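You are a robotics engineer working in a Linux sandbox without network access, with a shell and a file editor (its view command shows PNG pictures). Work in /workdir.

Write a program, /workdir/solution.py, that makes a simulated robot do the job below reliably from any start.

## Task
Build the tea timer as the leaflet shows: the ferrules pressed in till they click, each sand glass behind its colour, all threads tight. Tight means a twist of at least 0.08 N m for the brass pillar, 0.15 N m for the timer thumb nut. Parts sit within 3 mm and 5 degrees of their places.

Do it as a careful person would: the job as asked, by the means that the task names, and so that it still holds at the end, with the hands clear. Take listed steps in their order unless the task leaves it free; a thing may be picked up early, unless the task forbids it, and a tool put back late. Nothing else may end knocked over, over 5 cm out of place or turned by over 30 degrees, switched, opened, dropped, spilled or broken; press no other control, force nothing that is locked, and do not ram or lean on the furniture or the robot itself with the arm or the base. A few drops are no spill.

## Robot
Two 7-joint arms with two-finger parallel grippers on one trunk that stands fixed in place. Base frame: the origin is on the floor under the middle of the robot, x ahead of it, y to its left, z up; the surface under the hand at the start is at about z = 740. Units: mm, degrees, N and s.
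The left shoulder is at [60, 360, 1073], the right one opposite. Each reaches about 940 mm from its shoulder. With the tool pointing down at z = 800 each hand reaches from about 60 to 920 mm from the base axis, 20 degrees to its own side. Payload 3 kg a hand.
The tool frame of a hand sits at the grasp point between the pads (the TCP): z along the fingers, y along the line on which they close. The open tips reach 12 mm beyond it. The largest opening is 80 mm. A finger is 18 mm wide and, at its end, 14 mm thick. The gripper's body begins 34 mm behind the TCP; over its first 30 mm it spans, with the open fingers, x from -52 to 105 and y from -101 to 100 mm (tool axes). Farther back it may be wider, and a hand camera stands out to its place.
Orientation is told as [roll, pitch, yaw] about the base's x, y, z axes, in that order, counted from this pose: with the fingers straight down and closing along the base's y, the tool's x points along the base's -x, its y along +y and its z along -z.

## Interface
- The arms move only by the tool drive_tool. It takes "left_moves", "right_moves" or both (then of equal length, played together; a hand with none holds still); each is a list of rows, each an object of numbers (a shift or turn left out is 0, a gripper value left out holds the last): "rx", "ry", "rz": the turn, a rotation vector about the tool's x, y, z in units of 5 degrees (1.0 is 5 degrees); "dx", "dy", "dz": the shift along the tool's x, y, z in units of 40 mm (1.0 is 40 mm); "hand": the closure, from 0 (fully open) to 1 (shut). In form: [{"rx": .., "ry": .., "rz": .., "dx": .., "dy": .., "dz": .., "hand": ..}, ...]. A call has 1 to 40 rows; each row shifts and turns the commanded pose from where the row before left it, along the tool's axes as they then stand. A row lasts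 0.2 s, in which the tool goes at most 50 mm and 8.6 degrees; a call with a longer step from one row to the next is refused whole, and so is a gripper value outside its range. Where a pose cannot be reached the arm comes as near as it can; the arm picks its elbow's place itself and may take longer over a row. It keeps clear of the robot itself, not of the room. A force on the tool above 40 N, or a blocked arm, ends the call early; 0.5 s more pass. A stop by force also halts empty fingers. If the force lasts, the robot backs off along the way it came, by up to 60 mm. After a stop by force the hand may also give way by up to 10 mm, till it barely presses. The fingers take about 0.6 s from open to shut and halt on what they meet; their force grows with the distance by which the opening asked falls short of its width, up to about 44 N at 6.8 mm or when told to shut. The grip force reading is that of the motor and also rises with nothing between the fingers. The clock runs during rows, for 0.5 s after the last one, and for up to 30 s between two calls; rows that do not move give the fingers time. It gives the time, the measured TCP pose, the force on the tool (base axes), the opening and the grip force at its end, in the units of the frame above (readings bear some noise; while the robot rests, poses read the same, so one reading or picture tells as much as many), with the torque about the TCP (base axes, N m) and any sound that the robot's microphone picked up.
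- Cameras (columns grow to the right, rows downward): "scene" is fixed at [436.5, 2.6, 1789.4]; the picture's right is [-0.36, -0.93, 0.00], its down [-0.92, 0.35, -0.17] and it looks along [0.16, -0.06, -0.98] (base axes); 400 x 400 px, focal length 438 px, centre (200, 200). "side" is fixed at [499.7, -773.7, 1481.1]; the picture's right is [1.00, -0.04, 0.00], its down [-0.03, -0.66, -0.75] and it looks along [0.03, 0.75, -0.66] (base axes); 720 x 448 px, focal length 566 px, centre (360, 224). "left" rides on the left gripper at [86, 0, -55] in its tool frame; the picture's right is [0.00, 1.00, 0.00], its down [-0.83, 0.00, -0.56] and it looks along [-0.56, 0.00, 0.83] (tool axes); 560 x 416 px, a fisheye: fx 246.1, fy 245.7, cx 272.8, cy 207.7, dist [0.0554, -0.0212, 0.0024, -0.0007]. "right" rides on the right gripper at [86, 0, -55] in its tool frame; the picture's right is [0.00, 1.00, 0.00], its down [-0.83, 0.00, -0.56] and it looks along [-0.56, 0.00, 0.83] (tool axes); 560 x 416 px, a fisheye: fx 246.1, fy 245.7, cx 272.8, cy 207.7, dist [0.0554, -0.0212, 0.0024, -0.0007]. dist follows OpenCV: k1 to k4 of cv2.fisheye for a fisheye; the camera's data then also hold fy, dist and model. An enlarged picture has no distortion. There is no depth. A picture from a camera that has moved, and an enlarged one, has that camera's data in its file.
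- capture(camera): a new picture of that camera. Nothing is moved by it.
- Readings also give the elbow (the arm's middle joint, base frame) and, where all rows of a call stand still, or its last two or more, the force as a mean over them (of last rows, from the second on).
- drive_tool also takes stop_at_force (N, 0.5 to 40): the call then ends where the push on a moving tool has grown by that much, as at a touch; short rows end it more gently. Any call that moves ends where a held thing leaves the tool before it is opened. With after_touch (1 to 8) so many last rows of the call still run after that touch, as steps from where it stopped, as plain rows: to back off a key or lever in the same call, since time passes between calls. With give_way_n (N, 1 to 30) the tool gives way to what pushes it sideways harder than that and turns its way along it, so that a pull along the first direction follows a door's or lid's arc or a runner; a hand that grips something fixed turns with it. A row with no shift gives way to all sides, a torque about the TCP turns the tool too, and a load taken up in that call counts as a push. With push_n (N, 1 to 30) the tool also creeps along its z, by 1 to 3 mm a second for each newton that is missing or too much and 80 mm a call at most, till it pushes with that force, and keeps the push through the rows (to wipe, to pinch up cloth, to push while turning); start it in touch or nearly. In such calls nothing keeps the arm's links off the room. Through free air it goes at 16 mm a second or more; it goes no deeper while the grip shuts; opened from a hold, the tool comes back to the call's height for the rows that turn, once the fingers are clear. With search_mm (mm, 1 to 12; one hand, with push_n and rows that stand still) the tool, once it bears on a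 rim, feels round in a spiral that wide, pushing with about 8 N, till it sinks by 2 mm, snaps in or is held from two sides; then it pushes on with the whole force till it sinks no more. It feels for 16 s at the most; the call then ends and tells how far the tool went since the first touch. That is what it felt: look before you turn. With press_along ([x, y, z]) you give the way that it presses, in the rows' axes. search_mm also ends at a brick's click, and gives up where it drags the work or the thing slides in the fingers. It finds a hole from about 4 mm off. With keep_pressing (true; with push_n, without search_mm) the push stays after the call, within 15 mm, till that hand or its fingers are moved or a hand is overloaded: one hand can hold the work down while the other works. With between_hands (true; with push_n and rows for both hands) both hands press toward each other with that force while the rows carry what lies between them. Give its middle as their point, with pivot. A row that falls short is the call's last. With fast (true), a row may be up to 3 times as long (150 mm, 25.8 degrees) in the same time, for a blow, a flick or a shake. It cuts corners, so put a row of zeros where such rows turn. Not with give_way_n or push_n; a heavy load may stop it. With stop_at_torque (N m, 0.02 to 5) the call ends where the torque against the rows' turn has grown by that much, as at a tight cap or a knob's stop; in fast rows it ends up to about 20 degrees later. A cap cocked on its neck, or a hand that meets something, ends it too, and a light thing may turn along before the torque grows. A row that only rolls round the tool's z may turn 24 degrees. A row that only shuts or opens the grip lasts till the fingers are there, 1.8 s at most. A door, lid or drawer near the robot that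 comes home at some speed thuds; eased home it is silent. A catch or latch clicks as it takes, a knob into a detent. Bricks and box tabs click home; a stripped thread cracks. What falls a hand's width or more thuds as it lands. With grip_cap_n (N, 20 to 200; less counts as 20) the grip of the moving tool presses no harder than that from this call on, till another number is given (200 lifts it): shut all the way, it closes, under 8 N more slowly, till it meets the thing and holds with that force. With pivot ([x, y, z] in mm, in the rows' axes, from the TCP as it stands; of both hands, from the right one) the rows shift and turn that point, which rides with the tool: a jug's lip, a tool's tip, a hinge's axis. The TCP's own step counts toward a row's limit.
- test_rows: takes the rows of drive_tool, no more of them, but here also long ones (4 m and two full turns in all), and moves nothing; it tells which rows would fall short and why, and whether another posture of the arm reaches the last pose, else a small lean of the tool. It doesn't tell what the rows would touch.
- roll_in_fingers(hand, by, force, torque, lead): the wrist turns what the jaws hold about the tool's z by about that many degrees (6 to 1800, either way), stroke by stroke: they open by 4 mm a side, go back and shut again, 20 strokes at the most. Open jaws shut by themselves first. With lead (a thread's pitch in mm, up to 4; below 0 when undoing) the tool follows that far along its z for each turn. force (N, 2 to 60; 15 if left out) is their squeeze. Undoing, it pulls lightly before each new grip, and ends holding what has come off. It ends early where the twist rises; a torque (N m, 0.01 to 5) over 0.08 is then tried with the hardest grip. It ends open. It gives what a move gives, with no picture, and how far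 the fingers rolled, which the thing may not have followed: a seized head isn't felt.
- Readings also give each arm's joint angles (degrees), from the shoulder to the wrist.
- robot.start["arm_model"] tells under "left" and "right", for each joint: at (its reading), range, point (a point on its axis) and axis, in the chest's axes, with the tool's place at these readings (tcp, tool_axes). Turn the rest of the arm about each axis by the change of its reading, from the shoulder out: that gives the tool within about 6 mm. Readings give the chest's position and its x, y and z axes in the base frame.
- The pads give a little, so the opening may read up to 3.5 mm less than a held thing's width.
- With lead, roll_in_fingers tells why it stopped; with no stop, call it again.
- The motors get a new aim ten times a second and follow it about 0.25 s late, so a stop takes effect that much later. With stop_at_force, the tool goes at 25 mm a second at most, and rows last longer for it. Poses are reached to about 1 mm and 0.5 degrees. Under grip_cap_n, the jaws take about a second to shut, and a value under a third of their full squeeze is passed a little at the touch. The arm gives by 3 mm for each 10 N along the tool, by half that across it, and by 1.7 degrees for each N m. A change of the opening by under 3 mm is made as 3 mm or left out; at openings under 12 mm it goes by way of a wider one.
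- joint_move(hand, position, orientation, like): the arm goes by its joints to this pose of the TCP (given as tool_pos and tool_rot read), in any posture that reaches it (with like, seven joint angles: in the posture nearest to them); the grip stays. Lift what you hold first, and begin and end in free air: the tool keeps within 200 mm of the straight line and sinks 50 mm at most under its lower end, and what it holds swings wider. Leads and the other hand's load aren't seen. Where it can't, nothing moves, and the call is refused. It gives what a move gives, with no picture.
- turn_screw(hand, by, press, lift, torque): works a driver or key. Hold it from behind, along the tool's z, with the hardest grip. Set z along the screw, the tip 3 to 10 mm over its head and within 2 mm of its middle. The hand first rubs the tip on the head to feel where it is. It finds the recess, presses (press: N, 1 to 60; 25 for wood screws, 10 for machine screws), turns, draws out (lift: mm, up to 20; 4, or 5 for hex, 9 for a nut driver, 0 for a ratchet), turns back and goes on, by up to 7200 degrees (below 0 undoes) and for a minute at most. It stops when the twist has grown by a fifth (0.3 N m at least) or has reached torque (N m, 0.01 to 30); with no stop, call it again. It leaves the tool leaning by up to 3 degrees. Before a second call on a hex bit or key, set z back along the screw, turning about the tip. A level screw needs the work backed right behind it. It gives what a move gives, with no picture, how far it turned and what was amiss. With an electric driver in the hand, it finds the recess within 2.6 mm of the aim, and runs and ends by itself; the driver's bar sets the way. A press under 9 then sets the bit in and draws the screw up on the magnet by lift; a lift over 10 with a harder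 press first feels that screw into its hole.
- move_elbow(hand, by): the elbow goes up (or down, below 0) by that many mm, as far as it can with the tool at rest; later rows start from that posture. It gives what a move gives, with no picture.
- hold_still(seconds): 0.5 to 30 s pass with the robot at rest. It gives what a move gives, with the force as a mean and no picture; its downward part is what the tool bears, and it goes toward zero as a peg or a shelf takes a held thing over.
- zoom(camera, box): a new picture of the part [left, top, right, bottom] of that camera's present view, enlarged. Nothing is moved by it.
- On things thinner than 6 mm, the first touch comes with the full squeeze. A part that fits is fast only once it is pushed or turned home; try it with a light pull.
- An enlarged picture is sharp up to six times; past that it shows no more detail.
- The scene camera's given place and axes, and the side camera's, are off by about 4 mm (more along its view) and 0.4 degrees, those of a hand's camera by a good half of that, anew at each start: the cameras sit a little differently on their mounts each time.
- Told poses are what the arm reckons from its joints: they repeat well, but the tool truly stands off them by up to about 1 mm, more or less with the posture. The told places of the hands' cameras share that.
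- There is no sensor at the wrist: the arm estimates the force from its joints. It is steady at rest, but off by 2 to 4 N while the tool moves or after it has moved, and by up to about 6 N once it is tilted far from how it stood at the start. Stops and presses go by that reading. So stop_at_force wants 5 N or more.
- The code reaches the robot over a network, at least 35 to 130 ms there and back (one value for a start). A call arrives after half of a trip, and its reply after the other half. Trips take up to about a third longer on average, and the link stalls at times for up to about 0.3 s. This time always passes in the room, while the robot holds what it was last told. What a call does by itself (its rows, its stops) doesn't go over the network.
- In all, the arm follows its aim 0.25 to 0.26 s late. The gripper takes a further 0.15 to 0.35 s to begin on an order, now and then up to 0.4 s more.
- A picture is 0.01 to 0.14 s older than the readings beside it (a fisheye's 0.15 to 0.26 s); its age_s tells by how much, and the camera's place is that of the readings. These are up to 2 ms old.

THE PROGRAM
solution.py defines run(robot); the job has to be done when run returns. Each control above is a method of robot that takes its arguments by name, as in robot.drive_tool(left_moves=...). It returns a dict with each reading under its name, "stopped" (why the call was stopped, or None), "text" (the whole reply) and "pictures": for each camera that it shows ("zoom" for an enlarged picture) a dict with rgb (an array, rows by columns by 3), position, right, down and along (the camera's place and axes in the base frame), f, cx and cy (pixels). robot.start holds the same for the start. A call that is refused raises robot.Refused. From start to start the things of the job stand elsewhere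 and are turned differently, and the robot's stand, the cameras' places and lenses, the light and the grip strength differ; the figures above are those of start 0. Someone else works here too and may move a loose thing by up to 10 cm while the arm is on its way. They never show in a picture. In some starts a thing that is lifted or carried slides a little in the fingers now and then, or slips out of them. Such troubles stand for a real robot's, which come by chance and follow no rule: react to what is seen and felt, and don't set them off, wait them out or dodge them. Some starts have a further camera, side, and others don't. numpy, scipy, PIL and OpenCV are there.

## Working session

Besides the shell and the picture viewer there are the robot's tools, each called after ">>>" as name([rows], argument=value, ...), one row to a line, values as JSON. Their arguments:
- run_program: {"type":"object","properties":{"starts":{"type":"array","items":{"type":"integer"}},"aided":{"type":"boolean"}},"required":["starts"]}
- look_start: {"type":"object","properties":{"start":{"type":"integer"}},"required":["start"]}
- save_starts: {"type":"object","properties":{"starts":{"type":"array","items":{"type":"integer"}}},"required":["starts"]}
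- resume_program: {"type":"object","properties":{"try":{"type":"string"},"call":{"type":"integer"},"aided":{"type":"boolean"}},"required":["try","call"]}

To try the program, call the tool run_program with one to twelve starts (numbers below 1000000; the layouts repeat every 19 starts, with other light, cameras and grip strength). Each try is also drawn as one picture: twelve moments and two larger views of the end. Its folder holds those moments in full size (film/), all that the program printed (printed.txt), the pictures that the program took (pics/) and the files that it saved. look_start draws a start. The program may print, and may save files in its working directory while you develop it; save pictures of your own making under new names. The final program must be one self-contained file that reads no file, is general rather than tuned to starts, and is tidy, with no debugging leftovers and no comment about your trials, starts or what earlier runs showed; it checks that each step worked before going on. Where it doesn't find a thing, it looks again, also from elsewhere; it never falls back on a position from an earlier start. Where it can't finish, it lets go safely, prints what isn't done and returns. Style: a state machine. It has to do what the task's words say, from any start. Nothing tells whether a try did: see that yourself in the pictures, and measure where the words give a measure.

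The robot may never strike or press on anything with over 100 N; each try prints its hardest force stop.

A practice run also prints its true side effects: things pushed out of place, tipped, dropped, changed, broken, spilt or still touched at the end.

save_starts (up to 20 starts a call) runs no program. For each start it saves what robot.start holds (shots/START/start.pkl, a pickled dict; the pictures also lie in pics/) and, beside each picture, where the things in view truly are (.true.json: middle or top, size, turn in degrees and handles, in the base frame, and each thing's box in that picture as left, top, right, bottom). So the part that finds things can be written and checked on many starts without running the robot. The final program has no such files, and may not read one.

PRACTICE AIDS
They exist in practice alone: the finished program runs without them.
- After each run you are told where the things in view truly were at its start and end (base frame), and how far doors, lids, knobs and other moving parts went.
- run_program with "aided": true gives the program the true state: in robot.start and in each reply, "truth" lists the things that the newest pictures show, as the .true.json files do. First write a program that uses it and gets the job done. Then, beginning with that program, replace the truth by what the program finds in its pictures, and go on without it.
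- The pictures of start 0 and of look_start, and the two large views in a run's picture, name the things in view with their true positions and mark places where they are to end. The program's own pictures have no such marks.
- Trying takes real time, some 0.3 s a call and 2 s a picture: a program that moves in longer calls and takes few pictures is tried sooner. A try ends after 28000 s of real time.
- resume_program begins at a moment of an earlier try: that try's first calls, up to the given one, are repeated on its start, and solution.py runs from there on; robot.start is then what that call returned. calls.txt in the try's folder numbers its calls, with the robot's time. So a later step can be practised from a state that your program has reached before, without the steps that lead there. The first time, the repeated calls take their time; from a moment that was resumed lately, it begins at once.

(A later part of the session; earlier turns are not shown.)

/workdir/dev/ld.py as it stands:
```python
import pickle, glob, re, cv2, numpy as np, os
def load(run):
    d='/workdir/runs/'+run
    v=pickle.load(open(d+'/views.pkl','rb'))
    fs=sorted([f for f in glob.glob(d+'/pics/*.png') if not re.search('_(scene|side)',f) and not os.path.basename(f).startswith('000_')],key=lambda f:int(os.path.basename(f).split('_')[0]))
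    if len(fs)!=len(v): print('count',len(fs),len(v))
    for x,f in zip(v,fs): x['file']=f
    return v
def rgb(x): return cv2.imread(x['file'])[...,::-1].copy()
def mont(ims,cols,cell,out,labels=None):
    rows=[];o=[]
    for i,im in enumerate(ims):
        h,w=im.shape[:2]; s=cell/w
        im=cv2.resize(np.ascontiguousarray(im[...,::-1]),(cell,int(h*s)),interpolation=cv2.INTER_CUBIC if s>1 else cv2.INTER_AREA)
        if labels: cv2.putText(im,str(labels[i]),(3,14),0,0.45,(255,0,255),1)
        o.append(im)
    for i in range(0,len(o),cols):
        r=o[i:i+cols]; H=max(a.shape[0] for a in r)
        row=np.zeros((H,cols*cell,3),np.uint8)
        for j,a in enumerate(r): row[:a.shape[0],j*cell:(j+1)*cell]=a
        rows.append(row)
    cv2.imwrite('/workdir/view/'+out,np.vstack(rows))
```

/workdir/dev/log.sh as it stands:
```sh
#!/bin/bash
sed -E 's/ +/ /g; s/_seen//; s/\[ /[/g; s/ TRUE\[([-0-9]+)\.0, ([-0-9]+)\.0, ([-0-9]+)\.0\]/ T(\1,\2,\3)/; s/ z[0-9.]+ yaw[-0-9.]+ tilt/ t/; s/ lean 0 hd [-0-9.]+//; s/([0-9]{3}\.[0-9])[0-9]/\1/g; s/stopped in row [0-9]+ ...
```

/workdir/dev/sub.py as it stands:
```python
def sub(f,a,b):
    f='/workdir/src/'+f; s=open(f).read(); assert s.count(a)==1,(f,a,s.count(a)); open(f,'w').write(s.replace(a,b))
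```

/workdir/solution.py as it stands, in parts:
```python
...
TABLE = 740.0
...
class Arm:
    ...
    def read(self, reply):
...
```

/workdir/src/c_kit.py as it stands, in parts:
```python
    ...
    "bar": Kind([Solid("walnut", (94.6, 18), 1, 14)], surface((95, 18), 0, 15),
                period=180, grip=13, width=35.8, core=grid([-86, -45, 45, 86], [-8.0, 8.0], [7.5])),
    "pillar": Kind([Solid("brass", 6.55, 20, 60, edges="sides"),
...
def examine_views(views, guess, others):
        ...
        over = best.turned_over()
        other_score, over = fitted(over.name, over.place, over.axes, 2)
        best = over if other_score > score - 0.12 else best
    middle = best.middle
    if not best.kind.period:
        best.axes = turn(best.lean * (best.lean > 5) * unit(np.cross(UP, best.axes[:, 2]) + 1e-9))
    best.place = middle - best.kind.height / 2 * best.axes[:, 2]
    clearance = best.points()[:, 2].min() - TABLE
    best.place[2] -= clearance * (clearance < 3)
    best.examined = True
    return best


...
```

```bash
cd /workdir/src; cat > /tmp/e.py <<'EOF'
exec(open('/workdir/dev/sub.py').read())
sub('c_kit.py', "period=180, grip=13, width=35.8", "period=180, grip=14, width=35.8")
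sub('c_kit.py', "    best.place[2] -= clearance * (clearance < 3)\n", "    best.place[2] = max(best.place[2] - clearance * (clearance < 3), TABLE)\n")
EOF
python /tmp/e.py; cat mk.sh; ./mk.sh; wc -l ../solution.py; cat b_vision.py
```

```text
#!/bin/bash
cd /workdir/src
if [ "$1" = final ]; then cat [a-f]_*.py > ../solution.py; else cat [a-f]_*.py z_debug.py $1 > ../solution.py; fi
python -c "import ast;ast.parse(open('/workdir/solution.py').read())"; wc -l ../solution.py
1893 ../solution.py
1893 ../solution.py


# ---------------------------------------------------------------- pictures

def ramp(x, low, high):
    return np.clip((x - low) / (high - low), 0.0, 1.0)


# How much a pixel looks like a material, from its log lightness, yellowness
# and redness against the table's.
MATERIALS = {
    "brass": lambda l, y, r: ramp(y, 0.15, 0.5) * ramp(r, -0.3, -0.1),
    "yellow": lambda l, y, r: ramp(y, 0.1, 0.5) * ramp(r, -0.3, -0.1),
    "green": lambda l, y, r: ramp(-r, 0.12, 0.35),
    "red": lambda l, y, r: ramp(r - 0.5 * np.maximum(y, 0), 0.15, 0.45),
    "walnut": lambda l, y, r: ramp(r, 0.05, 0.2) * ramp(-y, -0.5, -0.3) * ramp(-l, 0.1, 0.4),
    "beech": lambda l, y, r: ramp(y, 0.04, 0.15) * ramp(r, 0.02, 0.1) * ramp(l, -0.8, -0.55),
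    "paper": lambda l, y, r: ramp(-y, 0.0, 0.1),
    "slate": lambda l, y, r: ramp(-y, 0.02, 0.12) * ramp(-l, 0.05, 0.3),
}
# Where a picture is so overexposed that the table is plain white, even walnut is only a pale tint.
BLEACHED = MATERIALS | {
    "walnut": lambda l, y, r: ramp(y, 0.06, 0.18) * ramp(-y, -0.8, -0.55) * ramp(r, -0.15, -0.05),
}


def overexposed(white):
    return white is not None and white[0] > math.log(255)


class Camera:
    """A pinhole or fisheye camera, from a picture's data."""

    def __init__(self, picture):
        self.f = np.array([picture["f"], picture.get("fy", picture["f"])], float)
        self.centre = np.array([picture["cx"], picture["cy"]], float)
        self.dist = picture["dist"] if picture.get("model") == "fisheye" else None
        self.size = np.array(picture["rgb"].shape[1::-1])
        self.eye = np.array(picture["position"], float)
        self.axes = np.array([picture[k] for k in ("right", "down", "along")], float)

    def project(self, points):
        local = (points - self.eye) @ self.axes.T
        across, depth = local[..., :2], local[..., 2:]
        if self.dist is None:
            return self.centre + self.f * across / np.maximum(depth, 1e-3)
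        radius = np.linalg.norm(across, axis=-1, keepdims=True) + 1e-9
        angle = np.arctan2(radius, depth)
        bent = angle * np.polyval([*self.dist[::-1], 1.0], angle ** 2)
        return self.centre + self.f * across * bent / radius


class View(Camera):
    """A picture in which points of the room can be looked up.

    `white` is the table's tone in this camera; `hand` is the TCP, the tool's axes
    and the opening, for a camera that rides on a hand.
    """

    def __init__(self, picture, white=None, hand=None):
        super().__init__(picture)
        self.hand, self.maps, self.told = hand, {}, (self.eye, self.axes)
        rgb = cv2.GaussianBlur(picture["rgb"].astype(np.float32), (0, 0), 0.7)
        red, green, blue = np.moveaxis(np.log(rgb + 10), -1, 0)
        self.tones = np.stack([green, green - blue, red - green], -1)
        self.white = self.table_tone() if white is None else white

    def remount(self, mount):
        """Corrects the camera's told place by a shift and a turn in the tool's axes."""
        tool = self.hand[1]
        self.eye = self.told[0] + tool @ mount[:3]
        self.axes = self.told[1] @ turn(tool @ mount[3:]).T
        return self

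    def pixels(self, points):
        """Row and column of each point, and whether the picture can show it."""
        u = self.project(points)
        shown = ((u >= 0) & (u < self.size)).all(-1)
        if self.dist is not None:
            shown &= np.linalg.norm((u - self.centre) / self.f, axis=-1) < 1.1
        if self.hand is not None:
            tcp, tool, gap = self.hand
            eye, local = (self.eye - tcp) @ tool, (points - tcp) @ tool
            share = (eye[0] - 9) / np.maximum(eye[0] - local[..., 0], 1e-3)
            y = np.abs(eye[1] + share * (local[..., 1] - eye[1]))
            z = eye[2] + share * (local[..., 2] - eye[2])
            finger = (z < 14) & (y > 0.42 * gap - 1) & (y < gap / 2 + 32)
            shown &= (share > 1) | ~(finger | (z < -28))
        u = np.clip(u, 0, self.size - 1).astype(int)
        return u[..., 1], u[..., 0], shown

    def tones_at(self, points):
        return self.tones[self.pixels(points)[:2]]

    def table_tone(self):
        spots = grid(np.arange(350, 820, 10.0), np.arange(-450, 450, 10.0), [TABLE])
        row, column, shown = self.pixels(spots)
        return np.median(self.tones[row[shown], column[shown]], axis=0)

    def sample(self, material, points):
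        if material not in self.maps:
            gain = 1.6 if overexposed(self.white) else 1.0
            rules = BLEACHED if overexposed(self.white) and self.white[1] < 0.02 else MATERIALS
            tones = (self.tones - self.white) * [1.0, gain, gain]
            self.maps[material] = rules[material](*np.moveaxis(tones, -1, 0))
        row, column, shown = self.pixels(points)
        return self.maps[material][row, column], shown


# ---------------------------------------------------------------- shapes

@dataclass
class Solid:
    """An upright cylinder (size = radius) or box (size = half sides) in a thing's frame."""
    material: str
    size: object
    low: float
    high: float
    at: tuple = (0.0, 0.0)
    edges: str = "low high sides"

    @property
    def middle(self):
        return np.array([*self.at, (self.low + self.high) / 2])

    def outline(self, eye):
        """Points of the silhouette from each eye, their outward directions, and which count."""
        eye = eye - [*self.at, 0.0]
        if np.isscalar(self.size):
            normal = about_z(np.arange(0, 360, 15.0))[:, :, 0]
            ring = self.size * normal
        else:
            steps = np.linspace(-0.85, 0.85, 6)
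            ring = np.array([p for s in (1, -1) for t in steps for p in ((s, t, 0), (t, s, 0))])
            normal = np.trunc(ring)
            ring = ring * [*self.size, 0.0]
        faces_eye = eye @ normal.T > (ring * normal).sum(1)
        points, outward, counts = [], [], []
        for name, z, sign in (("low", self.low, -1), ("high", self.high, 1)):
            if name in self.edges:
                points.append(np.broadcast_to(ring + z * UP, faces_eye.shape + (3,)))
                sight = unit(points[-1] - eye[:, None])
                across = unit(np.cross(sight, np.cross(UP, normal)))
                side = np.sign((across * (normal + sign * UP)).sum(-1, keepdims=True))
                outward.append(across * side)
                counts.append(faces_eye != (sign * (eye[:, 2:] - z) > 0))
        if np.isscalar(self.size) and self.high > self.low and "sides" in self.edges:
            distance = np.hypot(eye[:, 0], eye[:, 1])
            spread = np.arccos(np.minimum(self.size / distance, 1.0))
            heights = np.linspace(self.low, self.high, 2 + min(int(self.high - self.low) // 4, 8))
            for sign in (1, -1):
                angle = np.arctan2(eye[:, 1], eye[:, 0]) + sign * spread
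                radial = np.stack([np.cos(angle), np.sin(angle), 0 * angle], -1)[:, None]
                points.append(self.size * radial + heights[:, None] * UP)
                outward.append(np.broadcast_to(radial, points[-1].shape))
                counts.append(np.broadcast_to((distance > self.size)[:, None], points[-1].shape[:2]))
        return (np.concatenate(points, 1) + [*self.at, 0.0], np.concatenate(outward, 1),
                np.concatenate(counts, 1))


def contrast(views, solids, places, axes, margins):
    """For each pose, how well the solids' outlines part their material from the rest (0 to 1)."""
    axes = np.broadcast_to(axes, (len(places), 3, 3))
    total, seen, due = np.zeros((3, len(places)))
    for view in views:
        eye = np.einsum("nij,ni->nj", axes, view.eye - places)
        weight = view.f[0] / np.linalg.norm(eye, axis=1)
        most = 0
        for solid in solids:
            points, outward, counts = solid.outline(eye)
            points = points @ axes.transpose(0, 2, 1) + places[:, None]
            outward = outward @ axes.transpose(0, 2, 1)
            for margin in margins:
                inner, shown = view.sample(solid.material, points - margin * outward)
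                outer, also = view.sample(solid.material, points + margin * outward)
                used = counts & shown & also
                total += weight * ((inner - outer) * used).sum(1)
                seen += weight * used.sum(1)
                most = most + counts.sum(1)
        due = np.maximum(due, weight * most)
    return total / (np.maximum(seen, 0.6 * min(len(views), 2.2) * due) + 1e-9)


def edge_offsets(view, solid, place, axes, reach):
    """Outline points of a posed solid, their outward directions, how far out the
    picture's edge lies within `reach`, and how clear that edge is."""
    points, outward, counts = solid.outline(((view.eye - place) @ axes)[None])
    points, outward = points[counts] @ axes.T + place, outward[counts] @ axes.T
    pixel = np.linalg.norm(place + axes[:, 2] * solid.high - view.eye) / view.f[0]
    steps = np.linspace(-1, 1, 41) * max(reach, 3 * pixel)
    values, shown = view.sample(solid.material, points[:, None] + steps[:, None] * outward[:, None])
    drop = -np.gradient(gaussian_filter1d(values, 2.0, axis=1), axis=1)
    peak = np.argmax(drop * (1 - 0.3 * np.linspace(-1, 1, 41) ** 2), axis=1)
    near = np.maximum(drop, 0) * (np.abs(np.arange(41) - peak[:, None]) <= 6)
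    clear = near.sum(1) * shown.all(1) * (np.abs(peak - 20) < 18)
    return points, outward, near @ steps / (near.sum(1) + 1e-9), clear / max(0.3, pixel)


def fit(views, solids, place, axes, doubt, reach=4.0, frame=np.eye(3), about=0.0):
    """Fits a pose to the edges in the views; returns place, axes and contrast.

    `doubt` holds the likely errors of the given pose, along and about the axes of
    `frame`; turns are about the point of its axis at height `about`.
    """
    scale = np.kron(np.eye(2), frame) * np.r_[doubt[:3], np.radians(doubt[3:])]
    state = np.zeros(6)
    for reach in np.geomspace(reach, 0.8, 6):
        middle = place + about * axes[:, 2]
        found = [edge_offsets(v, s, place, axes, reach) for v in views for s in solids]
        points, outward, offset, clear = (np.concatenate(part) for part in zip(*found))
        slope = np.c_[outward, np.cross(points - middle, outward)] @ scale
        step = np.zeros(6)
        for _ in range(4):
            weight = clear ** 2 / (1 + ((offset - slope @ step) / (0.35 * reach)) ** 2) ** 2
            step = np.linalg.solve((slope.T * weight) @ slope + np.eye(6),
                                   (slope.T * weight) @ offset - state)
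        state += step
        move = scale @ step
        axes = turn(np.degrees(move[3:])) @ axes
        place = middle + move[:3] - about * axes[:, 2]
    margin = max(0.8, 1.5 * min(np.linalg.norm(place - v.eye) / v.f[0] for v in views))
    return place, axes, contrast(views, solids, place[None], axes, (margin,))[0]


def likeness(views, material, points, least_views=1):
    """For each point, the share of the views showing it in which it looks like the material."""
    values, shown = zip(*(view.sample(material, points) for view in views))
    return (np.array(values) * shown).sum(0) / np.maximum(np.sum(shown, 0), least_views)


def best_poses(views, solids, places, axes, most, spacing, margin):
    """Those of the given poses that match the views best and lie apart; best first."""
    scores = np.concatenate([[]] + [contrast(views, solids, places[i:i + 2000], axes[i:i + 2000], (margin,))
                                    for i in range(0, len(places), 2000)])
    found = []
    while len(found) < most and len(scores) and scores.max() > 0.1:
        best = np.argmax(scores)
        found.append((places[best], axes[best], scores[best]))
        scores = scores * (np.linalg.norm(places - places[best], axis=1) > spacing)
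    return found


def search(views, solids, spots, poses, most, spacing, margin=3.5):
    """The best places among `spots`, each tried in all of `poses`; best first."""
    inside = poses @ solids[0].middle
    spots = spots[likeness(views, solids[0].material, spots + inside[0] * UP) > 0.4]
    places = (spots[:, None] - inside * [1, 1, 0]).reshape(-1, 3)
    return best_poses(views, solids, places, np.tile(poses, (len(spots), 1, 1)), most, spacing, margin)
```

>>> run_program(starts=[124,125,126,127,128,129,130,131,132,133,134,135])

```text
start 124: the program ran to its end; ended at 1379 s after 535 calls; force stops 2, the hardest at 42 N; side effects: none; picture: runs/032_start124/film.png
truly, at the start (base frame, mm): timer base middle [687.0, 25.0, 756.0], turned -10.0 degrees; green sand glass middle [776.0, 250.0, 791.0], turned -107.0 degrees; yellow sand glass middle [760.0, 198.0, 791.0], turned -107.0 degrees; red sand glass middle [793.0, 303.0, 791.0], turned -107.0 degrees; walnut bar middle [701.0, -208.0, 747.0], turned 88.0 degrees; brass pillar middle [807.0, -217.0, 804.0], turned -105.0 degrees; timer thumb nut middle [627.0, -308.0, 748.0], turned -117.0 degrees; brass pillar middle [786.0, -294.0, 804.0], turned -105.0 degrees; timer thumb nut middle [598.0, -210.0, 748.0], turned 31.0 degrees; brass ferrule middle [657.0, 141.0, 749.0], turned -118.0 degrees; brass ferrule middle [543.0, 186.0, 749.0], turned -78.0 degrees; brass ferrule middle [667.0, 219.0, 749.0], turned 57.0 degrees; pillar board middle [797.0, -255.0, 750.0], turned -105.0 degrees; glass holder middle [776.0, 250.0, 752.0], turned -107.0 degrees; leaflet middle [991.0, -93.0, 873.0], turned -96.0 degrees
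truly, at the end (base frame, mm): timer base middle [686.0, 25.0, 756.0], turned -10.0 degrees; green sand glass middle [651.0, 37.0, 804.0], turned -33.0 degrees; yellow sand glass middle [687.0, 31.0, 804.0], turned -72.0 degrees; red sand glass middle [723.0, 24.0, 804.0], turned 83.0 degrees; walnut bar middle [686.0, 31.0, 852.0], turned -11.0 degrees; brass pillar middle [764.0, 17.0, 816.0], turned -105.0 degrees; timer thumb nut middle [610.0, 45.0, 867.0], turned -100.0 degrees; brass pillar middle [610.0, 45.0, 816.0], turned -75.0 degrees; timer thumb nut middle [764.0, 17.0, 867.0], turned 95.0 degrees; brass ferrule middle [723.0, 24.0, 764.0], turned 151.0 degrees; brass ferrule middle [651.0, 38.0, 764.0], turned -133.0 degrees; brass ferrule middle [687.0, 31.0, 764.0], turned 117.0 degrees
#248 align: this arm cannot bring the ferrule to its slot
#532 the tea timer is built
#535 END t=1380 undone 0 surveys 2 mem 245MB

start 125: the program ran to its end; ended at 1315 s after 479 calls; force stops 0; side effects: none; picture: runs/032_start125/film.png
truly, at the start (base frame, mm): timer base middle [454.0, -89.0, 756.0], turned 10.0 degrees; green sand glass middle [691.0, 309.0, 791.0], turned -129.0 degrees; yellow sand glass middle [656.0, 266.0, 791.0], turned -129.0 degrees; red sand glass middle [725.0, 352.0, 791.0], turned -129.0 degrees; walnut bar middle [608.0, -146.0, 747.0], turned 97.0 degrees; brass pillar middle [706.0, -172.0, 804.0], turned -86.0 degrees; timer thumb nut middle [729.0, -11.0, 748.0], turned -33.0 degrees; brass pillar middle [712.0, -251.0, 804.0], turned -86.0 degrees; timer thumb nut middle [559.0, -279.0, 748.0], turned -155.0 degrees; brass ferrule middle [529.0, 74.0, 749.0], turned -178.0 degrees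; brass ferrule middle [490.0, 204.0, 749.0], turned -91.0 degrees; brass ferrule middle [581.0, 244.0, 749.0], turned -6.0 degrees; pillar board middle [709.0, -212.0, 750.0], turned -86.0 degrees; glass holder middle [691.0, 309.0, 752.0], turned -129.0 degrees; leaflet middle [898.0, -61.0, 873.0], turned -83.0 degrees
truly, at the end (base frame, mm): timer base middle [452.0, -88.0, 756.0], turned 9.0 degrees; green sand glass middle [415.0, -88.0, 804.0], turned -139.0 degrees; yellow sand glass middle [451.0, -82.0, 804.0], turned 85.0 degrees; red sand glass middle [487.0, -76.0, 804.0], turned 76.0 degrees; walnut bar middle [450.0, -82.0, 852.0], turned 9.0 degrees; brass pillar middle [374.0, -94.0, 816.0], turned -71.0 degrees; timer thumb nut middle [528.0, -70.0, 867.0], turned -27.0 degrees; brass pillar middle [528.0, -70.0, 816.0], turned -61.0 degrees; timer thumb nut middle [374.0, -94.0, 867.0], turned -134.0 degrees; brass ferrule middle [414.0, -88.0, 764.0], turned 151.0 degrees; brass ferrule middle [451.0, -82.0, 764.0], turned -127.0 degrees; brass ferrule middle [487.0, -76.0, 764.0], turned 143.0 degrees; caddy middle [450.0, -830.0, 775.0], turned 0.0 degrees; glass holder middle [691.0, 309.0, 752.0], turned -129.0 degrees
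#476 the tea timer is built
#479 END t=1315 undone 0 surveys 1 mem 226MB

start 126: the program ran to its end; ended at 1461 s after 596 calls; force stops 2, the hardest at 42 N; side effects: none; picture: runs/032_start126/film.png
truly, at the start (base frame, mm): timer base middle [620.0, 45.0, 756.0], turned 169.0 degrees; green sand glass middle [784.0, 286.0, 791.0], turned -96.0 degrees; yellow sand glass middle [778.0, 231.0, 791.0], turned -96.0 degrees; red sand glass middle [790.0, 341.0, 791.0], turned -96.0 degrees; walnut bar middle [753.0, -302.0, 747.0], turned 4.0 degrees; brass pillar middle [789.0, -84.0, 804.0], turned -55.0 degrees; timer thumb nut middle [688.0, -96.0, 748.0], turned 169.0 degrees; brass pillar middle [835.0, -150.0, 804.0], turned -55.0 degrees; timer thumb nut middle [532.0, -168.0, 748.0], turned -14.0 degrees; brass ferrule middle [676.0, 170.0, 749.0], turned -113.0 degrees; brass ferrule middle [608.0, 168.0, 749.0], turned -141.0 degrees; brass ferrule middle [550.0, 273.0, 749.0], turned -100.0 degrees; pillar board middle [812.0, -117.0, 750.0], turned -55.0 degrees; glass holder middle [784.0, 286.0, 752.0], turned -96.0 degrees
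truly, at the end (base frame, mm): timer base middle [621.0, 40.0, 756.0], turned 170.0 degrees; green sand glass middle [657.0, 28.0, 804.0], turned -52.0 degrees; yellow sand glass middle [620.0, 35.0, 804.0], turned -81.0 degrees; red sand glass middle [584.0, 41.0, 804.0], turned -92.0 degrees; walnut bar middle [621.0, 34.0, 852.0], turned -10.0 degrees; brass pillar middle [697.0, 20.0, 816.0], turned -80.0 degrees; timer thumb nut middle [543.0, 48.0, 867.0], turned 71.0 degrees; brass pillar middle [543.0, 48.0, 816.0], turned -5.0 degrees; timer thumb nut middle [697.0, 20.0, 867.0], turned -7.0 degrees; brass ferrule middle [620.0, 34.0, 764.0], turned -103.0 degrees; brass ferrule middle [584.0, 41.0, 764.0], turned -106.0 degrees; brass ferrule middle [657.0, 28.0, 764.0], turned 126.0 degrees; caddy middle [550.0, -830.0, 775.0], turned 0.0 degrees
#219 align: this arm cannot bring the ferrule to its slot
#444 grasp: the right arm was stopped: stopped in row 3 (right hand): the f
#593 the tea timer is built
#596 END t=1461 undone 0 surveys 3 mem 246MB

start 127: the program ran to its end; ended at 1246 s after 473 calls; force stops 1, the hardest at 40 N; side effects: none; picture: runs/032_start127/film.png
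truly, at the start (base frame, mm): timer base middle [689.0, 50.0, 756.0], turned 75.0 degrees; green sand glass middle [651.0, 321.0, 791.0], turned -81.0 degrees; yellow sand glass middle [659.0, 267.0, 791.0], turned -81.0 degrees; red sand glass middle [642.0, 375.0, 791.0], turned -81.0 degrees; walnut bar middle [501.0, -267.0, 747.0], turned -101.0 degrees; brass pillar middle [656.0, -115.0, 804.0], turned -98.0 degrees; timer thumb nut middle [503.0, -62.0, 748.0], turned 113.0 degrees; brass pillar middle [645.0, -194.0, 804.0], turned -98.0 degrees; timer thumb nut middle [540.0, 43.0, 748.0], turned 58.0 degrees; brass ferrule middle [488.0, 217.0, 749.0], turned -61.0 degrees; brass ferrule middle [437.0, 226.0, 749.0], turned -79.0 degrees; brass ferrule middle [680.0, 198.0, 749.0], turned -89.0 degrees; pillar board middle [650.0, -154.0, 750.0], turned -98.0 degrees; glass holder middle [651.0, 321.0, 752.0], turned -81.0 degrees; leaflet middle [934.0, 51.0, 873.0], turned -88.0 degrees
truly, at the end (base frame, mm): timer base middle [688.0, 51.0, 756.0], turned 75.0 degrees; green sand glass middle [672.0, 17.0, 804.0], turned -128.0 degrees; yellow sand glass middle [682.0, 52.0, 804.0], turned -156.0 degrees; red sand glass middle [692.0, 88.0, 804.0], turned -176.0 degrees; walnut bar middle [682.0, 52.0, 852.0], turned -105.0 degrees; brass pillar middle [662.0, -23.0, 816.0], turned -57.0 degrees; timer thumb nut middle [662.0, -23.0, 867.0], turned 141.0 degrees; brass pillar middle [703.0, 128.0, 816.0], turned -79.0 degrees; timer thumb nut middle [703.0, 128.0, 867.0], turned -28.0 degrees; brass ferrule middle [673.0, 17.0, 764.0], turned 29.0 degrees; brass ferrule middle [682.0, 53.0, 764.0], turned -50.0 degrees; brass ferrule middle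 [692.0, 88.0, 764.0], turned 46.0 degrees; caddy middle [450.0, -830.0, 775.0], turned 0.0 degrees; glass holder middle [651.0, 321.0, 752.0], turned -81.0 degrees
#470 the tea timer is built
#473 END t=1246 undone 0 surveys 1 mem 229MB

start 128: the program ran to its end; ended at 1565 s after 540 calls; force stops 1, the hardest at 43 N; side effects: none; picture: runs/032_start128/film.png
truly, at the start (base frame, mm): timer base middle [694.0, -39.0, 756.0], turned 51.0 degrees; green sand glass middle [728.0, 203.0, 791.0], turned -73.0 degrees; yellow sand glass middle [744.0, 150.0, 791.0], turned -73.0 degrees; red sand glass middle [712.0, 255.0, 791.0], turned -73.0 degrees; walnut bar middle [501.0, -39.0, 747.0], turned 109.0 degrees; brass pillar middle [605.0, -241.0, 804.0], turned -65.0 degrees; timer thumb nut middle [722.0, -363.0, 748.0], turned -92.0 degrees; brass pillar middle [639.0, -314.0, 804.0], turned -65.0 degrees; timer thumb nut middle [774.0, -193.0, 748.0], turned 138.0 degrees; brass ferrule middle [558.0, 105.0, 749.0], turned -108.0 degrees; brass ferrule middle [503.0, 118.0, 749.0], turned -79.0 degrees; brass ferrule middle [586.0, 191.0, 749.0], turned -44.0 degrees; pillar board middle [622.0, -278.0, 750.0], turned -65.0 degrees; glass holder middle [728.0, 203.0, 752.0], turned -73.0 degrees
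truly, at the end (base frame, mm): timer base middle [700.0, -22.0, 756.0], turned 47.0 degrees; green sand glass middle [671.0, -44.0, 804.0], turned 22.0 degrees; yellow sand glass middle [696.0, -17.0, 804.0], turned -173.0 degrees; red sand glass middle [722.0, 10.0, 804.0], turned 176.0 degrees; walnut bar middle [695.0, -18.0, 852.0], turned 47.0 degrees; brass pillar middle [642.0, -74.0, 816.0], turned -71.0 degrees; timer thumb nut middle [749.0, 39.0, 867.0], turned 4.0 degrees; brass pillar middle [749.0, 39.0, 816.0], turned -43.0 degrees; timer thumb nut middle [642.0, -74.0, 867.0], turned 144.0 degrees; brass ferrule middle [670.0, -44.0, 764.0], turned -47.0 degrees; brass ferrule middle [696.0, -17.0, 764.0], turned -67.0 degrees; brass ferrule middle [721.0, 9.0, 764.0], turned -168.0 degrees; pillar board middle [622.0, -277.0, 750.0], turned -65.0 degrees
#450 screw: the nut does not get tight
#537 the tea timer is built
#540 END t=1565 undone 0 surveys 2 mem 230MB

start 129: the program ran to its end; ended at 1271 s after 480 calls; force stops 1, the hardest at 40 N; side effects: none; picture: runs/032_start129/film.png
truly, at the start (base frame, mm): timer base middle [503.0, -6.0, 756.0], turned 3.0 degrees; green sand glass middle [718.0, 250.0, 791.0], turned -70.0 degrees; yellow sand glass middle [736.0, 198.0, 791.0], turned -70.0 degrees; red sand glass middle [699.0, 302.0, 791.0], turned -70.0 degrees; walnut bar middle [619.0, -300.0, 747.0], turned -92.0 degrees; brass pillar middle [715.0, -240.0, 804.0], turned -66.0 degrees; timer thumb nut middle [506.0, -168.0, 748.0], turned 86.0 degrees; brass pillar middle [748.0, -313.0, 804.0], turned -66.0 degrees; timer thumb nut middle [539.0, -87.0, 748.0], turned 37.0 degrees;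 brass ferrule middle [551.0, 133.0, 749.0], turned 118.0 degrees; brass ferrule middle [640.0, 101.0, 749.0], turned -85.0 degrees; brass ferrule middle [475.0, 273.0, 749.0], turned -94.0 degrees; glass holder middle [718.0, 250.0, 752.0], turned -70.0 degrees; pillar board middle [731.0, -277.0, 750.0], turned -66.0 degrees; leaflet middle [926.0, 37.0, 873.0], turned -84.0 degrees
truly, at the end (base frame, mm): timer base middle [506.0, -7.0, 756.0], turned 4.0 degrees; green sand glass middle [468.0, -4.0, 804.0], turned -9.0 degrees; yellow sand glass middle [505.0, -1.0, 804.0], turned 140.0 degrees; red sand glass middle [542.0, 2.0, 804.0], turned 128.0 degrees; walnut bar middle [505.0, -1.0, 852.0], turned -176.0 degrees; brass pillar middle [427.0, -7.0, 816.0], turned -66.0 degrees; timer thumb nut middle [427.0, -7.0, 867.0], turned 104.0 degrees; brass pillar middle [583.0, 5.0, 816.0], turned -36.0 degrees; timer thumb nut middle [583.0, 5.0, 867.0], turned -16.0 degrees; brass ferrule middle [468.0, -4.0, 764.0], turned 83.0 degrees; brass ferrule middle [505.0, -1.0, 764.0], turned -75.0 degrees; brass ferrule middle [542.0, 2.0, 764.0], turned 95.0 degrees; caddy middle [450.0, -880.0, 775.0], turned 0.0 degrees
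#477 the tea timer is built
#480 END t=1270 undone 0 surveys 1 mem 229MB

start 130: the program ran to its end; ended at 1291 s after 632 calls; force stops 0; side effects: none; picture: runs/032_start130/film.png
truly, at the start (base frame, mm): timer base middle [570.0, -87.0, 756.0], turned -168.0 degrees; green sand glass middle [685.0, 168.0, 791.0], turned -85.0 degrees; yellow sand glass middle [690.0, 113.0, 791.0], turned -85.0 degrees; red sand glass middle [680.0, 223.0, 791.0], turned -85.0 degrees; walnut bar middle [776.0, -389.0, 747.0], turned -86.0 degrees; brass pillar middle [672.0, -267.0, 804.0], turned -97.0 degrees; timer thumb nut middle [494.0, 24.0, 748.0], turned 91.0 degrees; brass pillar middle [662.0, -346.0, 804.0], turned -97.0 degrees; timer thumb nut middle [374.0, -120.0, 748.0], turned -162.0 degrees; brass ferrule middle [624.0, 29.0, 749.0], turned -113.0 degrees; brass ferrule middle [565.0, 122.0, 749.0], turned 44.0 degrees; brass ferrule middle [396.0, 181.0, 749.0], turned 157.0 degrees; glass holder middle [685.0, 168.0, 752.0], turned -85.0 degrees; pillar board middle [667.0, -306.0, 750.0], turned -97.0 degrees; leaflet middle [916.0, 69.0, 873.0], turned -78.0 degrees
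truly, at the end (base frame, mm): timer base middle [570.0, -89.0, 756.0], turned -169.0 degrees; green sand glass middle [685.0, 168.0, 791.0], turned -85.0 degrees; yellow sand glass middle [690.0, 113.0, 791.0], turned -85.0 degrees; red sand glass middle [680.0, 223.0, 791.0], turned -85.0 degrees; walnut bar middle [776.0, -389.0, 747.0], turned -86.0 degrees; brass pillar middle [647.0, -81.0, 816.0], turned -79.0 degrees; timer thumb nut middle [494.0, 24.0, 748.0], turned 91.0 degrees; brass pillar middle [494.0, -110.0, 816.0], turned -31.0 degrees; timer thumb nut middle [374.0, -120.0, 748.0], turned -162.0 degrees; brass ferrule middle [571.0, -95.0, 764.0], turned 173.0 degrees; brass ferrule middle [607.0, -88.0, 764.0], turned -60.0 degrees; brass ferrule middle [396.0, 181.0, 749.0], turned 157.0 degrees; pillar board middle [667.0, -307.0, 750.0], turned -97.0 degrees; caddy middle [450.0, -880.0, 775.0], turned 0.0 degrees
#254 choose: no ferrule is seen within reach
#292 examine: no ferrule lies where one was thought to be
#329 choose: no ferrule is seen within reach
#366 choose: no ferrule is seen within reach
#404 choose: no ferrule is seen within reach
#441 choose: no ferrule is seen within reach
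#479 choose: no ferrule is seen within reach
#516 choose: no ferrule is seen within reach
#554 choose: no ferrule is seen within reach
#591 choose: no ferrule is seen within reach
#628 choose: no ferrule is seen within reach
#628 not done: ferrule, green glass, yellow glass, red glass, bar, nut, nut
#632 END t=1291 undone 7 surveys 11 mem 275MB

start 131: the program ran to its end; ended at 1433 s after 570 calls; force stops 2, the hardest at 41 N; side effects: none; picture: runs/032_start131/film.png
truly, at the start (base frame, mm): timer base middle [770.0, -50.0, 756.0], turned -172.0 degrees; green sand glass middle [819.0, 131.0, 791.0], turned -114.0 degrees; yellow sand glass middle [796.0, 81.0, 791.0], turned -114.0 degrees; red sand glass middle [842.0, 181.0, 791.0], turned -114.0 degrees; walnut bar middle [552.0, -196.0, 747.0], turned 16.0 degrees; brass pillar middle [826.0, -222.0, 804.0], turned -114.0 degrees; timer thumb nut middle [701.0, 80.0, 748.0], turned 162.0 degrees; brass pillar middle [794.0, -295.0, 804.0], turned -114.0 degrees; timer thumb nut middle [548.0, -61.0, 748.0], turned 10.0 degrees; brass ferrule middle [564.0, 105.0, 749.0], turned -88.0 degrees; brass ferrule middle [662.0, 186.0, 749.0], turned -97.0 degrees; brass ferrule middle [585.0, 275.0, 749.0], turned -117.0 degrees; pillar board middle [810.0, -258.0, 750.0], turned -114.0 degrees
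truly, at the end (base frame, mm): timer base middle [686.0, -73.0, 756.0], turned -172.0 degrees; green sand glass middle [723.0, -74.0, 804.0], turned -151.0 degrees; yellow sand glass middle [687.0, -79.0, 804.0], turned -105.0 degrees; red sand glass middle [650.0, -84.0, 804.0], turned -101.0 degrees; walnut bar middle [687.0, -79.0, 852.0], turned 8.0 degrees; brass pillar middle [610.0, -90.0, 816.0], turned -59.0 degrees; timer thumb nut middle [764.0, -67.0, 867.0], turned 99.0 degrees; brass pillar middle [764.0, -67.0, 816.0], turned -95.0 degrees; timer thumb nut middle [610.0, -90.0, 867.0], turned 115.0 degrees; brass ferrule middle [723.0, -73.0, 764.0], turned 62.0 degrees; brass ferrule middle [650.0, -84.0, 764.0], turned -77.0 degrees; brass ferrule middle [687.0, -79.0, 764.0], turned -113.0 degrees
#567 the tea timer is built
#570 END t=1433 undone 0 surveys 2 mem 245MB

start 132: the program ran to its end; ended at 1434 s after 587 calls; force stops 2, the hardest at 45 N; side effects: none; picture: runs/032_start132/film.png
truly, at the start (base frame, mm): timer base middle [706.0, -190.0, 756.0], turned 24.0 degrees; green sand glass middle [731.0, 56.0, 791.0], turned -98.0 degrees; yellow sand glass middle [723.0, 1.0, 791.0], turned -98.0 degrees; red sand glass middle [738.0, 110.0, 791.0], turned -98.0 degrees; walnut bar middle [517.0, -366.0, 747.0], turned -98.0 degrees; brass pillar middle [795.0, -327.0, 804.0], turned -86.0 degrees; timer thumb nut middle [512.0, -100.0, 748.0], turned 172.0 degrees; brass pillar middle [801.0, -407.0, 804.0], turned -86.0 degrees; timer thumb nut middle [620.0, -41.0, 748.0], turned 141.0 degrees; brass ferrule middle [609.0, 38.0, 749.0], turned 124.0 degrees; brass ferrule middle [519.0,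 -6.0, 749.0], turned -64.0 degrees; brass ferrule middle [497.0, 135.0, 749.0], turned 116.0 degrees; glass holder middle [731.0, 56.0, 752.0], turned -98.0 degrees; pillar board middle [798.0, -367.0, 750.0], turned -86.0 degrees
truly, at the end (base frame, mm): timer base middle [707.0, -191.0, 756.0], turned 24.0 degrees; green sand glass middle [670.0, -200.0, 804.0], turned 37.0 degrees; yellow sand glass middle [705.0, -185.0, 804.0], turned -112.0 degrees; red sand glass middle [738.0, -171.0, 804.0], turned -86.0 degrees; walnut bar middle [704.0, -185.0, 852.0], turned -156.0 degrees; brass pillar middle [633.0, -217.0, 816.0], turned -91.0 degrees; timer thumb nut middle [633.0, -217.0, 867.0], turned 159.0 degrees; brass pillar middle [776.0, -154.0, 816.0], turned -66.0 degrees; timer thumb nut middle [776.0, -154.0, 867.0], turned 127.0 degrees; brass ferrule middle [738.0, -170.0, 764.0], turned -117.0 degrees; brass ferrule middle [705.0, -185.0, 764.0], turned -110.0 degrees; brass ferrule middle [671.0, -200.0, 764.0], turned 95.0 degrees
#177 grasp: the part slipped out of the right hand
#225 grasp: the part slipped out of the right hand
#310 grasp: the ferrule is not in the fingers
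#584 the tea timer is built
#587 END t=1434 undone 0 surveys 4 mem 271MB

start 133: the program ran to its end; ended at 1434 s after 526 calls; force stops 2, the hardest at 41 N; side effects: none; picture: runs/032_start133/film.png
truly, at the start (base frame, mm): timer base middle [484.0, -165.0, 756.0], turned 138.0 degrees; green sand glass middle [711.0, 87.0, 791.0], turned -78.0 degrees; yellow sand glass middle [722.0, 33.0, 791.0], turned -78.0 degrees; red sand glass middle [699.0, 141.0, 791.0], turned -78.0 degrees; walnut bar middle [721.0, -163.0, 747.0], turned 33.0 degrees; brass pillar middle [755.0, -304.0, 804.0], turned -67.0 degrees; timer thumb nut middle [679.0, -58.0, 748.0], turned -147.0 degrees; brass pillar middle [786.0, -377.0, 804.0], turned -67.0 degrees; timer thumb nut middle [555.0, -41.0, 748.0], turned -106.0 degrees; brass ferrule middle [609.0, 48.0, 749.0], turned -77.0 degrees; brass ferrule middle [484.0, 86.0, 749.0], turned 75.0 degrees; brass ferrule middle [479.0, 179.0, 749.0], turned -159.0 degrees; pillar board middle [770.0, -341.0, 750.0], turned -67.0 degrees; glass holder middle [711.0, 87.0, 752.0], turned -78.0 degrees; leaflet middle [960.0, 50.0, 873.0], turned -84.0 degrees
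truly, at the end (base frame, mm): timer base middle [479.0, -168.0, 756.0], turned 137.0 degrees; green sand glass middle [502.0, -198.0, 804.0], turned -86.0 degrees; yellow sand glass middle [476.0, -173.0, 804.0], turned -82.0 degrees; red sand glass middle [448.0, -148.0, 804.0], turned -86.0 degrees; walnut bar middle [476.0, -173.0, 852.0], turned -43.0 degrees; brass pillar middle [418.0, -119.0, 816.0], turned -40.0 degrees; timer thumb nut middle [418.0, -119.0, 867.0], turned 154.0 degrees; brass pillar middle [532.0, -226.0, 816.0], turned -15.0 degrees; timer thumb nut middle [532.0, -226.0, 867.0], turned -128.0 degrees; brass ferrule middle [448.0, -147.0, 764.0], turned -135.0 degrees; brass ferrule middle [502.0, -198.0, 764.0], turned 172.0 degrees; brass ferrule middle [475.0, -173.0, 764.0], turned 172.0 degrees
#445 examine: no nut lies where one was thought to be
#523 the tea timer is built
#526 END t=1434 undone 0 surveys 2 mem 234MB

start 134: the program ran to its end; ended at 1454 s after 575 calls; force stops 0; side effects: none; picture: runs/032_start134/film.png
truly, at the start (base frame, mm): timer base middle [505.0, -101.0, 756.0], turned 0.0 degrees; green sand glass middle [734.0, 99.0, 791.0], turned -100.0 degrees; yellow sand glass middle [725.0, 45.0, 791.0], turned -100.0 degrees; red sand glass middle [743.0, 153.0, 791.0], turned -100.0 degrees; walnut bar middle [749.0, -89.0, 747.0], turned -178.0 degrees; brass pillar middle [763.0, -234.0, 804.0], turned -88.0 degrees; timer thumb nut middle [638.0, -164.0, 748.0], turned 90.0 degrees; brass pillar middle [766.0, -314.0, 804.0], turned -88.0 degrees; timer thumb nut middle [513.0, -310.0, 748.0], turned 158.0 degrees; brass ferrule middle [672.0, -24.0, 749.0], turned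 -133.0 degrees; brass ferrule middle [542.0, 140.0, 749.0], turned -169.0 degrees; brass ferrule middle [653.0, 276.0, 749.0], turned -87.0 degrees; glass holder middle [734.0, 99.0, 752.0], turned -100.0 degrees; pillar board middle [764.0, -274.0, 750.0], turned -88.0 degrees
truly, at the end (base frame, mm): timer base middle [504.0, -99.0, 756.0], turned 0.0 degrees; green sand glass middle [467.0, -93.0, 804.0], turned -15.0 degrees; yellow sand glass middle [505.0, -93.0, 804.0], turned -45.0 degrees; red sand glass middle [541.0, -93.0, 804.0], turned 105.0 degrees; walnut bar middle [504.0, -93.0, 852.0], turned 180.0 degrees; brass pillar middle [426.0, -93.0, 816.0], turned -77.0 degrees; timer thumb nut middle [582.0, -93.0, 867.0], turned 14.0 degrees; brass pillar middle [582.0, -93.0, 816.0], turned -68.0 degrees; timer thumb nut middle [426.0, -93.0, 867.0], turned 177.0 degrees; brass ferrule middle [504.0, -93.0, 764.0], turned -179.0 degrees; brass ferrule middle [467.0, -93.0, 764.0], turned 152.0 degrees; brass ferrule middle [541.0, -93.0, 764.0], turned 98.0 degrees
#445 grasp: the nut is not in the fingers
#493 grasp: the part slipped out of the right hand
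#572 the tea timer is built
#575 END t=1454 undone 0 surveys 3 mem 233MB

start 135: the program ran to its end; ended at 1296 s after 494 calls; force stops 2, the hardest at 43 N; side effects: none; picture: runs/032_start135/film.png
truly, at the start (base frame, mm): timer base middle [732.0, -83.0, 756.0], turned 149.0 degrees; green sand glass middle [762.0, 198.0, 791.0], turned -115.0 degrees; yellow sand glass middle [739.0, 148.0, 791.0], turned -115.0 degrees; red sand glass middle [786.0, 248.0, 791.0], turned -115.0 degrees; walnut bar middle [484.0, -185.0, 747.0], turned -21.0 degrees; brass pillar middle [767.0, -298.0, 804.0], turned -109.0 degrees; timer thumb nut middle [493.0, -62.0, 748.0], turned -18.0 degrees; brass pillar middle [741.0, -373.0, 804.0], turned -109.0 degrees; timer thumb nut middle [605.0, -384.0, 748.0], turned -118.0 degrees; brass ferrule middle [535.0, -2.0, 749.0], turned -126.0 degrees; brass ferrule middle [506.0, 151.0, 749.0], turned 89.0 degrees; brass ferrule middle [636.0, 86.0, 749.0], turned -70.0 degrees; glass holder middle [762.0, 198.0, 752.0], turned -115.0 degrees; pillar board middle [754.0, -335.0, 750.0], turned -109.0 degrees
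truly, at the end (base frame, mm): timer base middle [731.0, -85.0, 756.0], turned 148.0 degrees; green sand glass middle [759.0, -110.0, 804.0], turned -66.0 degrees; yellow sand glass middle [727.0, -90.0, 804.0], turned -142.0 degrees; red sand glass middle [696.0, -70.0, 804.0], turned -127.0 degrees; walnut bar middle [728.0, -90.0, 852.0], turned -32.0 degrees; brass pillar middle [794.0, -131.0, 816.0], turned -96.0 degrees; timer thumb nut middle [794.0, -131.0, 867.0], turned -132.0 degrees; brass pillar middle [661.0, -49.0, 816.0], turned -80.0 degrees; timer thumb nut middle [661.0, -49.0, 867.0], turned 166.0 degrees; brass ferrule middle [696.0, -70.0, 764.0], turned 136.0 degrees; brass ferrule middle [759.0, -109.0, 764.0], turned -169.0 degrees; brass ferrule middle [727.0, -90.0, 764.0], turned 169.0 degrees
#491 the tea timer is built
#494 END t=1296 undone 0 surveys 1 mem 232MB
```

```bash
cd /workdir; dev/log.sh 032_start130 | grep -vE "drive|roll_|bring|held:|base:" | cut -c1-330 | head -50
```

```text
/workdir/runs/032_start130
 #23 31s survey: base(570,-87) bar(777,-390) pilla(670,-266) pilla(658,-346) ferru(564,123) ferru(622,29) ferru(490,23) green(684,168) red g(680,222) yello(690,112) nut(372,-121) nut(397,180) board(664,-306) holde(685,167) leafl(920,60) cpu14
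 #49 calibrate: [-0.83 0.04 1.8 0.24 -0.03 0. ] rms 0.15 [570.9 -87.38] -168.1
 #76 calibrate: [-2.52 0.86 1.1 0.21 -0.24 -0.02] rms 0.17 [570.4 -86.83] -167.7
 #76 132s calibrate: CHOOSE
 #76 132s choose: pillar -78.0 right cost 0 angles [0. 0. 30.] open 32
 #80 standing: pillar mid[672.4 -267.1 803.3] z749.4 sc0.81
 #97 167s insert: INSPECT
 #102 sunk: pillar mid[648.0 -78.7 819.2] z765.3 sc0.84
 #102 171s inspect: SCREW right
 #116 sunk: pillar mid[648.5 -80.86 815.4] z761.5 sc0.83
>> pillar fitted
 #116 298s inspect: CHOOSE right
 #116 298s choose: pillar 78.0 right cost 0 angles [0. 0. 20.] open 32
 #120 standing: pillar mid[662.4 -346.4 803.6] z749.7 sc0.80
 #137 329s insert: INSPECT
 #142 sunk: pillar mid[494.8 -109.5 819.5] z765.5 sc0.99
 #142 332s inspect: SCREW right
 #156 sunk: pillar mid[494.7 -110.4 815.4] z761.5 sc0.98
>> pillar fitted
 #156 447s inspect: CHOOSE right
 #156 447s choose: ferrule -37 left cost 29 angles [0. 0. -60.] open 40
 #162 standing: None sc0.22
 #162 460s choose: EXAMINE
 #175 examine_views: nut mid[495.1 23.62 748.5 ] z740.0 sc0.85 way 0.173
 #175 477s choose: ferrule -37 left cost 29 angles [0. 0. -35.] open 40
 #179 standing: ferrule mid[565.8 121.8 749.7] z740.7 sc0.82
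 #196 521s insert: INSPECT
 #201 sunk: ferrule mid[608.3 -89. 765.6] z756.6 sc0.94
 #201 527s inspect: PRESS left
 #211 sunk: ferrule mid[608.0 -89.07 764.6] z755.7 sc0.94
>> ferrule fitted
 #211 544s inspect: CHOOSE left
 #211 544s choose: ferrule 0 right cost 13 angles [0. 0. 55.] open 40
 #217 standing: ferrule mid[624.5 28.2 749.5] z740.5 sc0.85
 #239 593s insert: INSPECT
 #244 sunk: ferrule mid[571.3 -95.8 765.4] z756.5 sc0.99
 #244 601s inspect: PRESS right
 #254 sunk: ferrule mid[571. -95.72 764.5] z755.5 sc0.99
>> ferrule fitted
 #254 617s inspect: CHOOSE right
>> choose: no ferrule is seen within reach
 #280 653s survey: base(570,-90) green(684,168) red g(680,222) yello(690,112) nut(372,-121) nut(397,180) board(664,-306) holde(685,167) bar(778,-391) leafl(920,60) ferru(395,185,772,l0?) cpu8
 #280 653s calibrate: CHOOSE
 #280 653s choose: EXAMINE
 #292 examine_views: None sc0.29
>> examine: no ferrule lies where one was thought to be
 #317 715s survey: base(570,-90) green(684,168) red g(680,222) yello(690,112) nut(372,-121) nut(397,180) board(664,-306) holde(685,167) bar(778,-390) ferru(491,28,749,l0?) leafl(920,60) cpu8
 #317 715s calibrate: CHOOSE
 #317 715s choose: EXAMINE
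```

```bash
cd /workdir; cat dev/sol.py; ls runs/032_start130/pics | head -30; cat dev/mont.py
```

```text
import sys, glob
sys.path.insert(0,'/workdir/dev')
from ld import *
for _f in sorted(glob.glob('/workdir/src/[a-f]_*.py')): exec(compile(open(_f).read(),_f,'exec'))
np.set_printoptions(precision=2, suppress=True, linewidth=200)
def view_of(x):
    return View(dict(x['pic'],rgb=rgb(x)),x['white'],x['hand']).remount(x['mount'])
def overlay(im,v,solids,place,axes,col=(0,255,255)):
    for s in solids:
        p,o,c=s.outline(((v.eye-place)@axes)[None]); p=p[c]@axes.T+place
        sh=v.pixels(p)[2]
        for u,k in zip(v.project(p),sh): cv2.circle(im,(int(u[0]),int(u[1])),3,col if k else (255,0,0),-1)
    return im
import json
def tname(t):
    n=t['name'].split(); return n[0]+' glass' if n[-1]=='glass' else n[-1]
def surveys(run):
    """lists of (views, truth, info)"""
    V=load(run); d='/workdir/runs/'+run
    sc=sorted([f for f in glob.glob(d+'/pics/*_scene.png') if not os.path.basename(f).startswith('000_')],key=lambda f:int(os.path.basename(f).split('_')[0]))
    S=[x for x in V if x['caller']=='survey']
    for k,f in enumerate(sc):
        xs=S[6*k:6*k+6]
        if len(xs)<6: break
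        j=json.load(open(f[:-4]+'.json')); j['rgb']=cv2.imread(f)[...,::-1].copy()
        T={(t['name'],tuple(t['centre'])):t for x in xs for t in x['truth']}
        yield [View(j)]+[view_of(x) for x in xs], list(T.values()), xs
def thing_of(t): return Thing(t[0],t[1],t[2],*t[3:])
def examines(run):
    X=[x for x in load(run) if x['state']=='examine']
    for i in range(0,len(X)-3,4):
        xs=X[i:i+4]; g=thing_of(xs[0]['stray'])
        T=[t for x in xs for t in x['truth'] if tname(t)==g.name]
        yield xs[-1]['n'],[view_of(x) for x in xs],g,[thing_of(t) for t in xs[0]['things']],min(T,key=lambda t:apart(t['centre'],g.middle),default=None)
000_left.json
000_left.png
000_right.json
000_right.png
000_scene.json
000_scene.png
000_side.json
000_side.png
003_scene.json
003_scene.png
006_right.json
006_right.png
010_right.json
010_right.png
013_right.json
013_right.png
018_left.json
018_left.png
022_left.json
022_left.png
025_left.json
025_left.png
031_zoom.json
031_zoom.png
036_zoom.json
036_zoom.png
042_zoom.json
042_zoom.png
049_zoom.json
049_zoom.png
import pickle, numpy as np, cv2, json
S=[pickle.load(open(f'shots/{i}/start.pkl','rb')) for i in range(19)]
def mont(ims,cols):
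    h,w=ims[0].shape[:2]
    rows=(len(ims)+cols-1)//cols
    M=np.zeros((rows*h,cols*w,3),np.uint8)
    for i,im in enumerate(ims):
        M[i//cols*h:i//cols*h+h,i%cols*w:i%cols*w+w]=im
    return M
ims=[]
for i,s in enumerate(S):
    im=s['pictures']['scene']['rgb'][:,:,::-1].copy()
    cv2.putText(im,str(i),(5,20),0,0.7,(0,255,255),2)
    ims.append(im)
    print(i,list(s['pictures']),s['left_tool_pos'],s['right_tool_pos'],s['chest position'],s['pictures']['scene']['position'],s['pictures']['scene']['f'],s['pictures']['left']['f'],s['pictures']['scene']['rgb'].shape)
cv2.imwrite('view/scenes_a.png',mont(ims[:12],4))
cv2.imwrite('view/scenes_b.png',mont(ims[12:],4))
for i in range(19):
    T={}
    for c in S[i]['pictures']:
        for t in json.load(open(f'shots/{i}/pics/000_{c}.true.json'))['things']:
            T[(t['name'],tuple(t['centre']))]=t
    print('---',i)
    for k in sorted(T): 
        t=T[k]; print('  ',t['name'],t['centre'],t['size'],t['yaw'],t['foot_top_z'])
```

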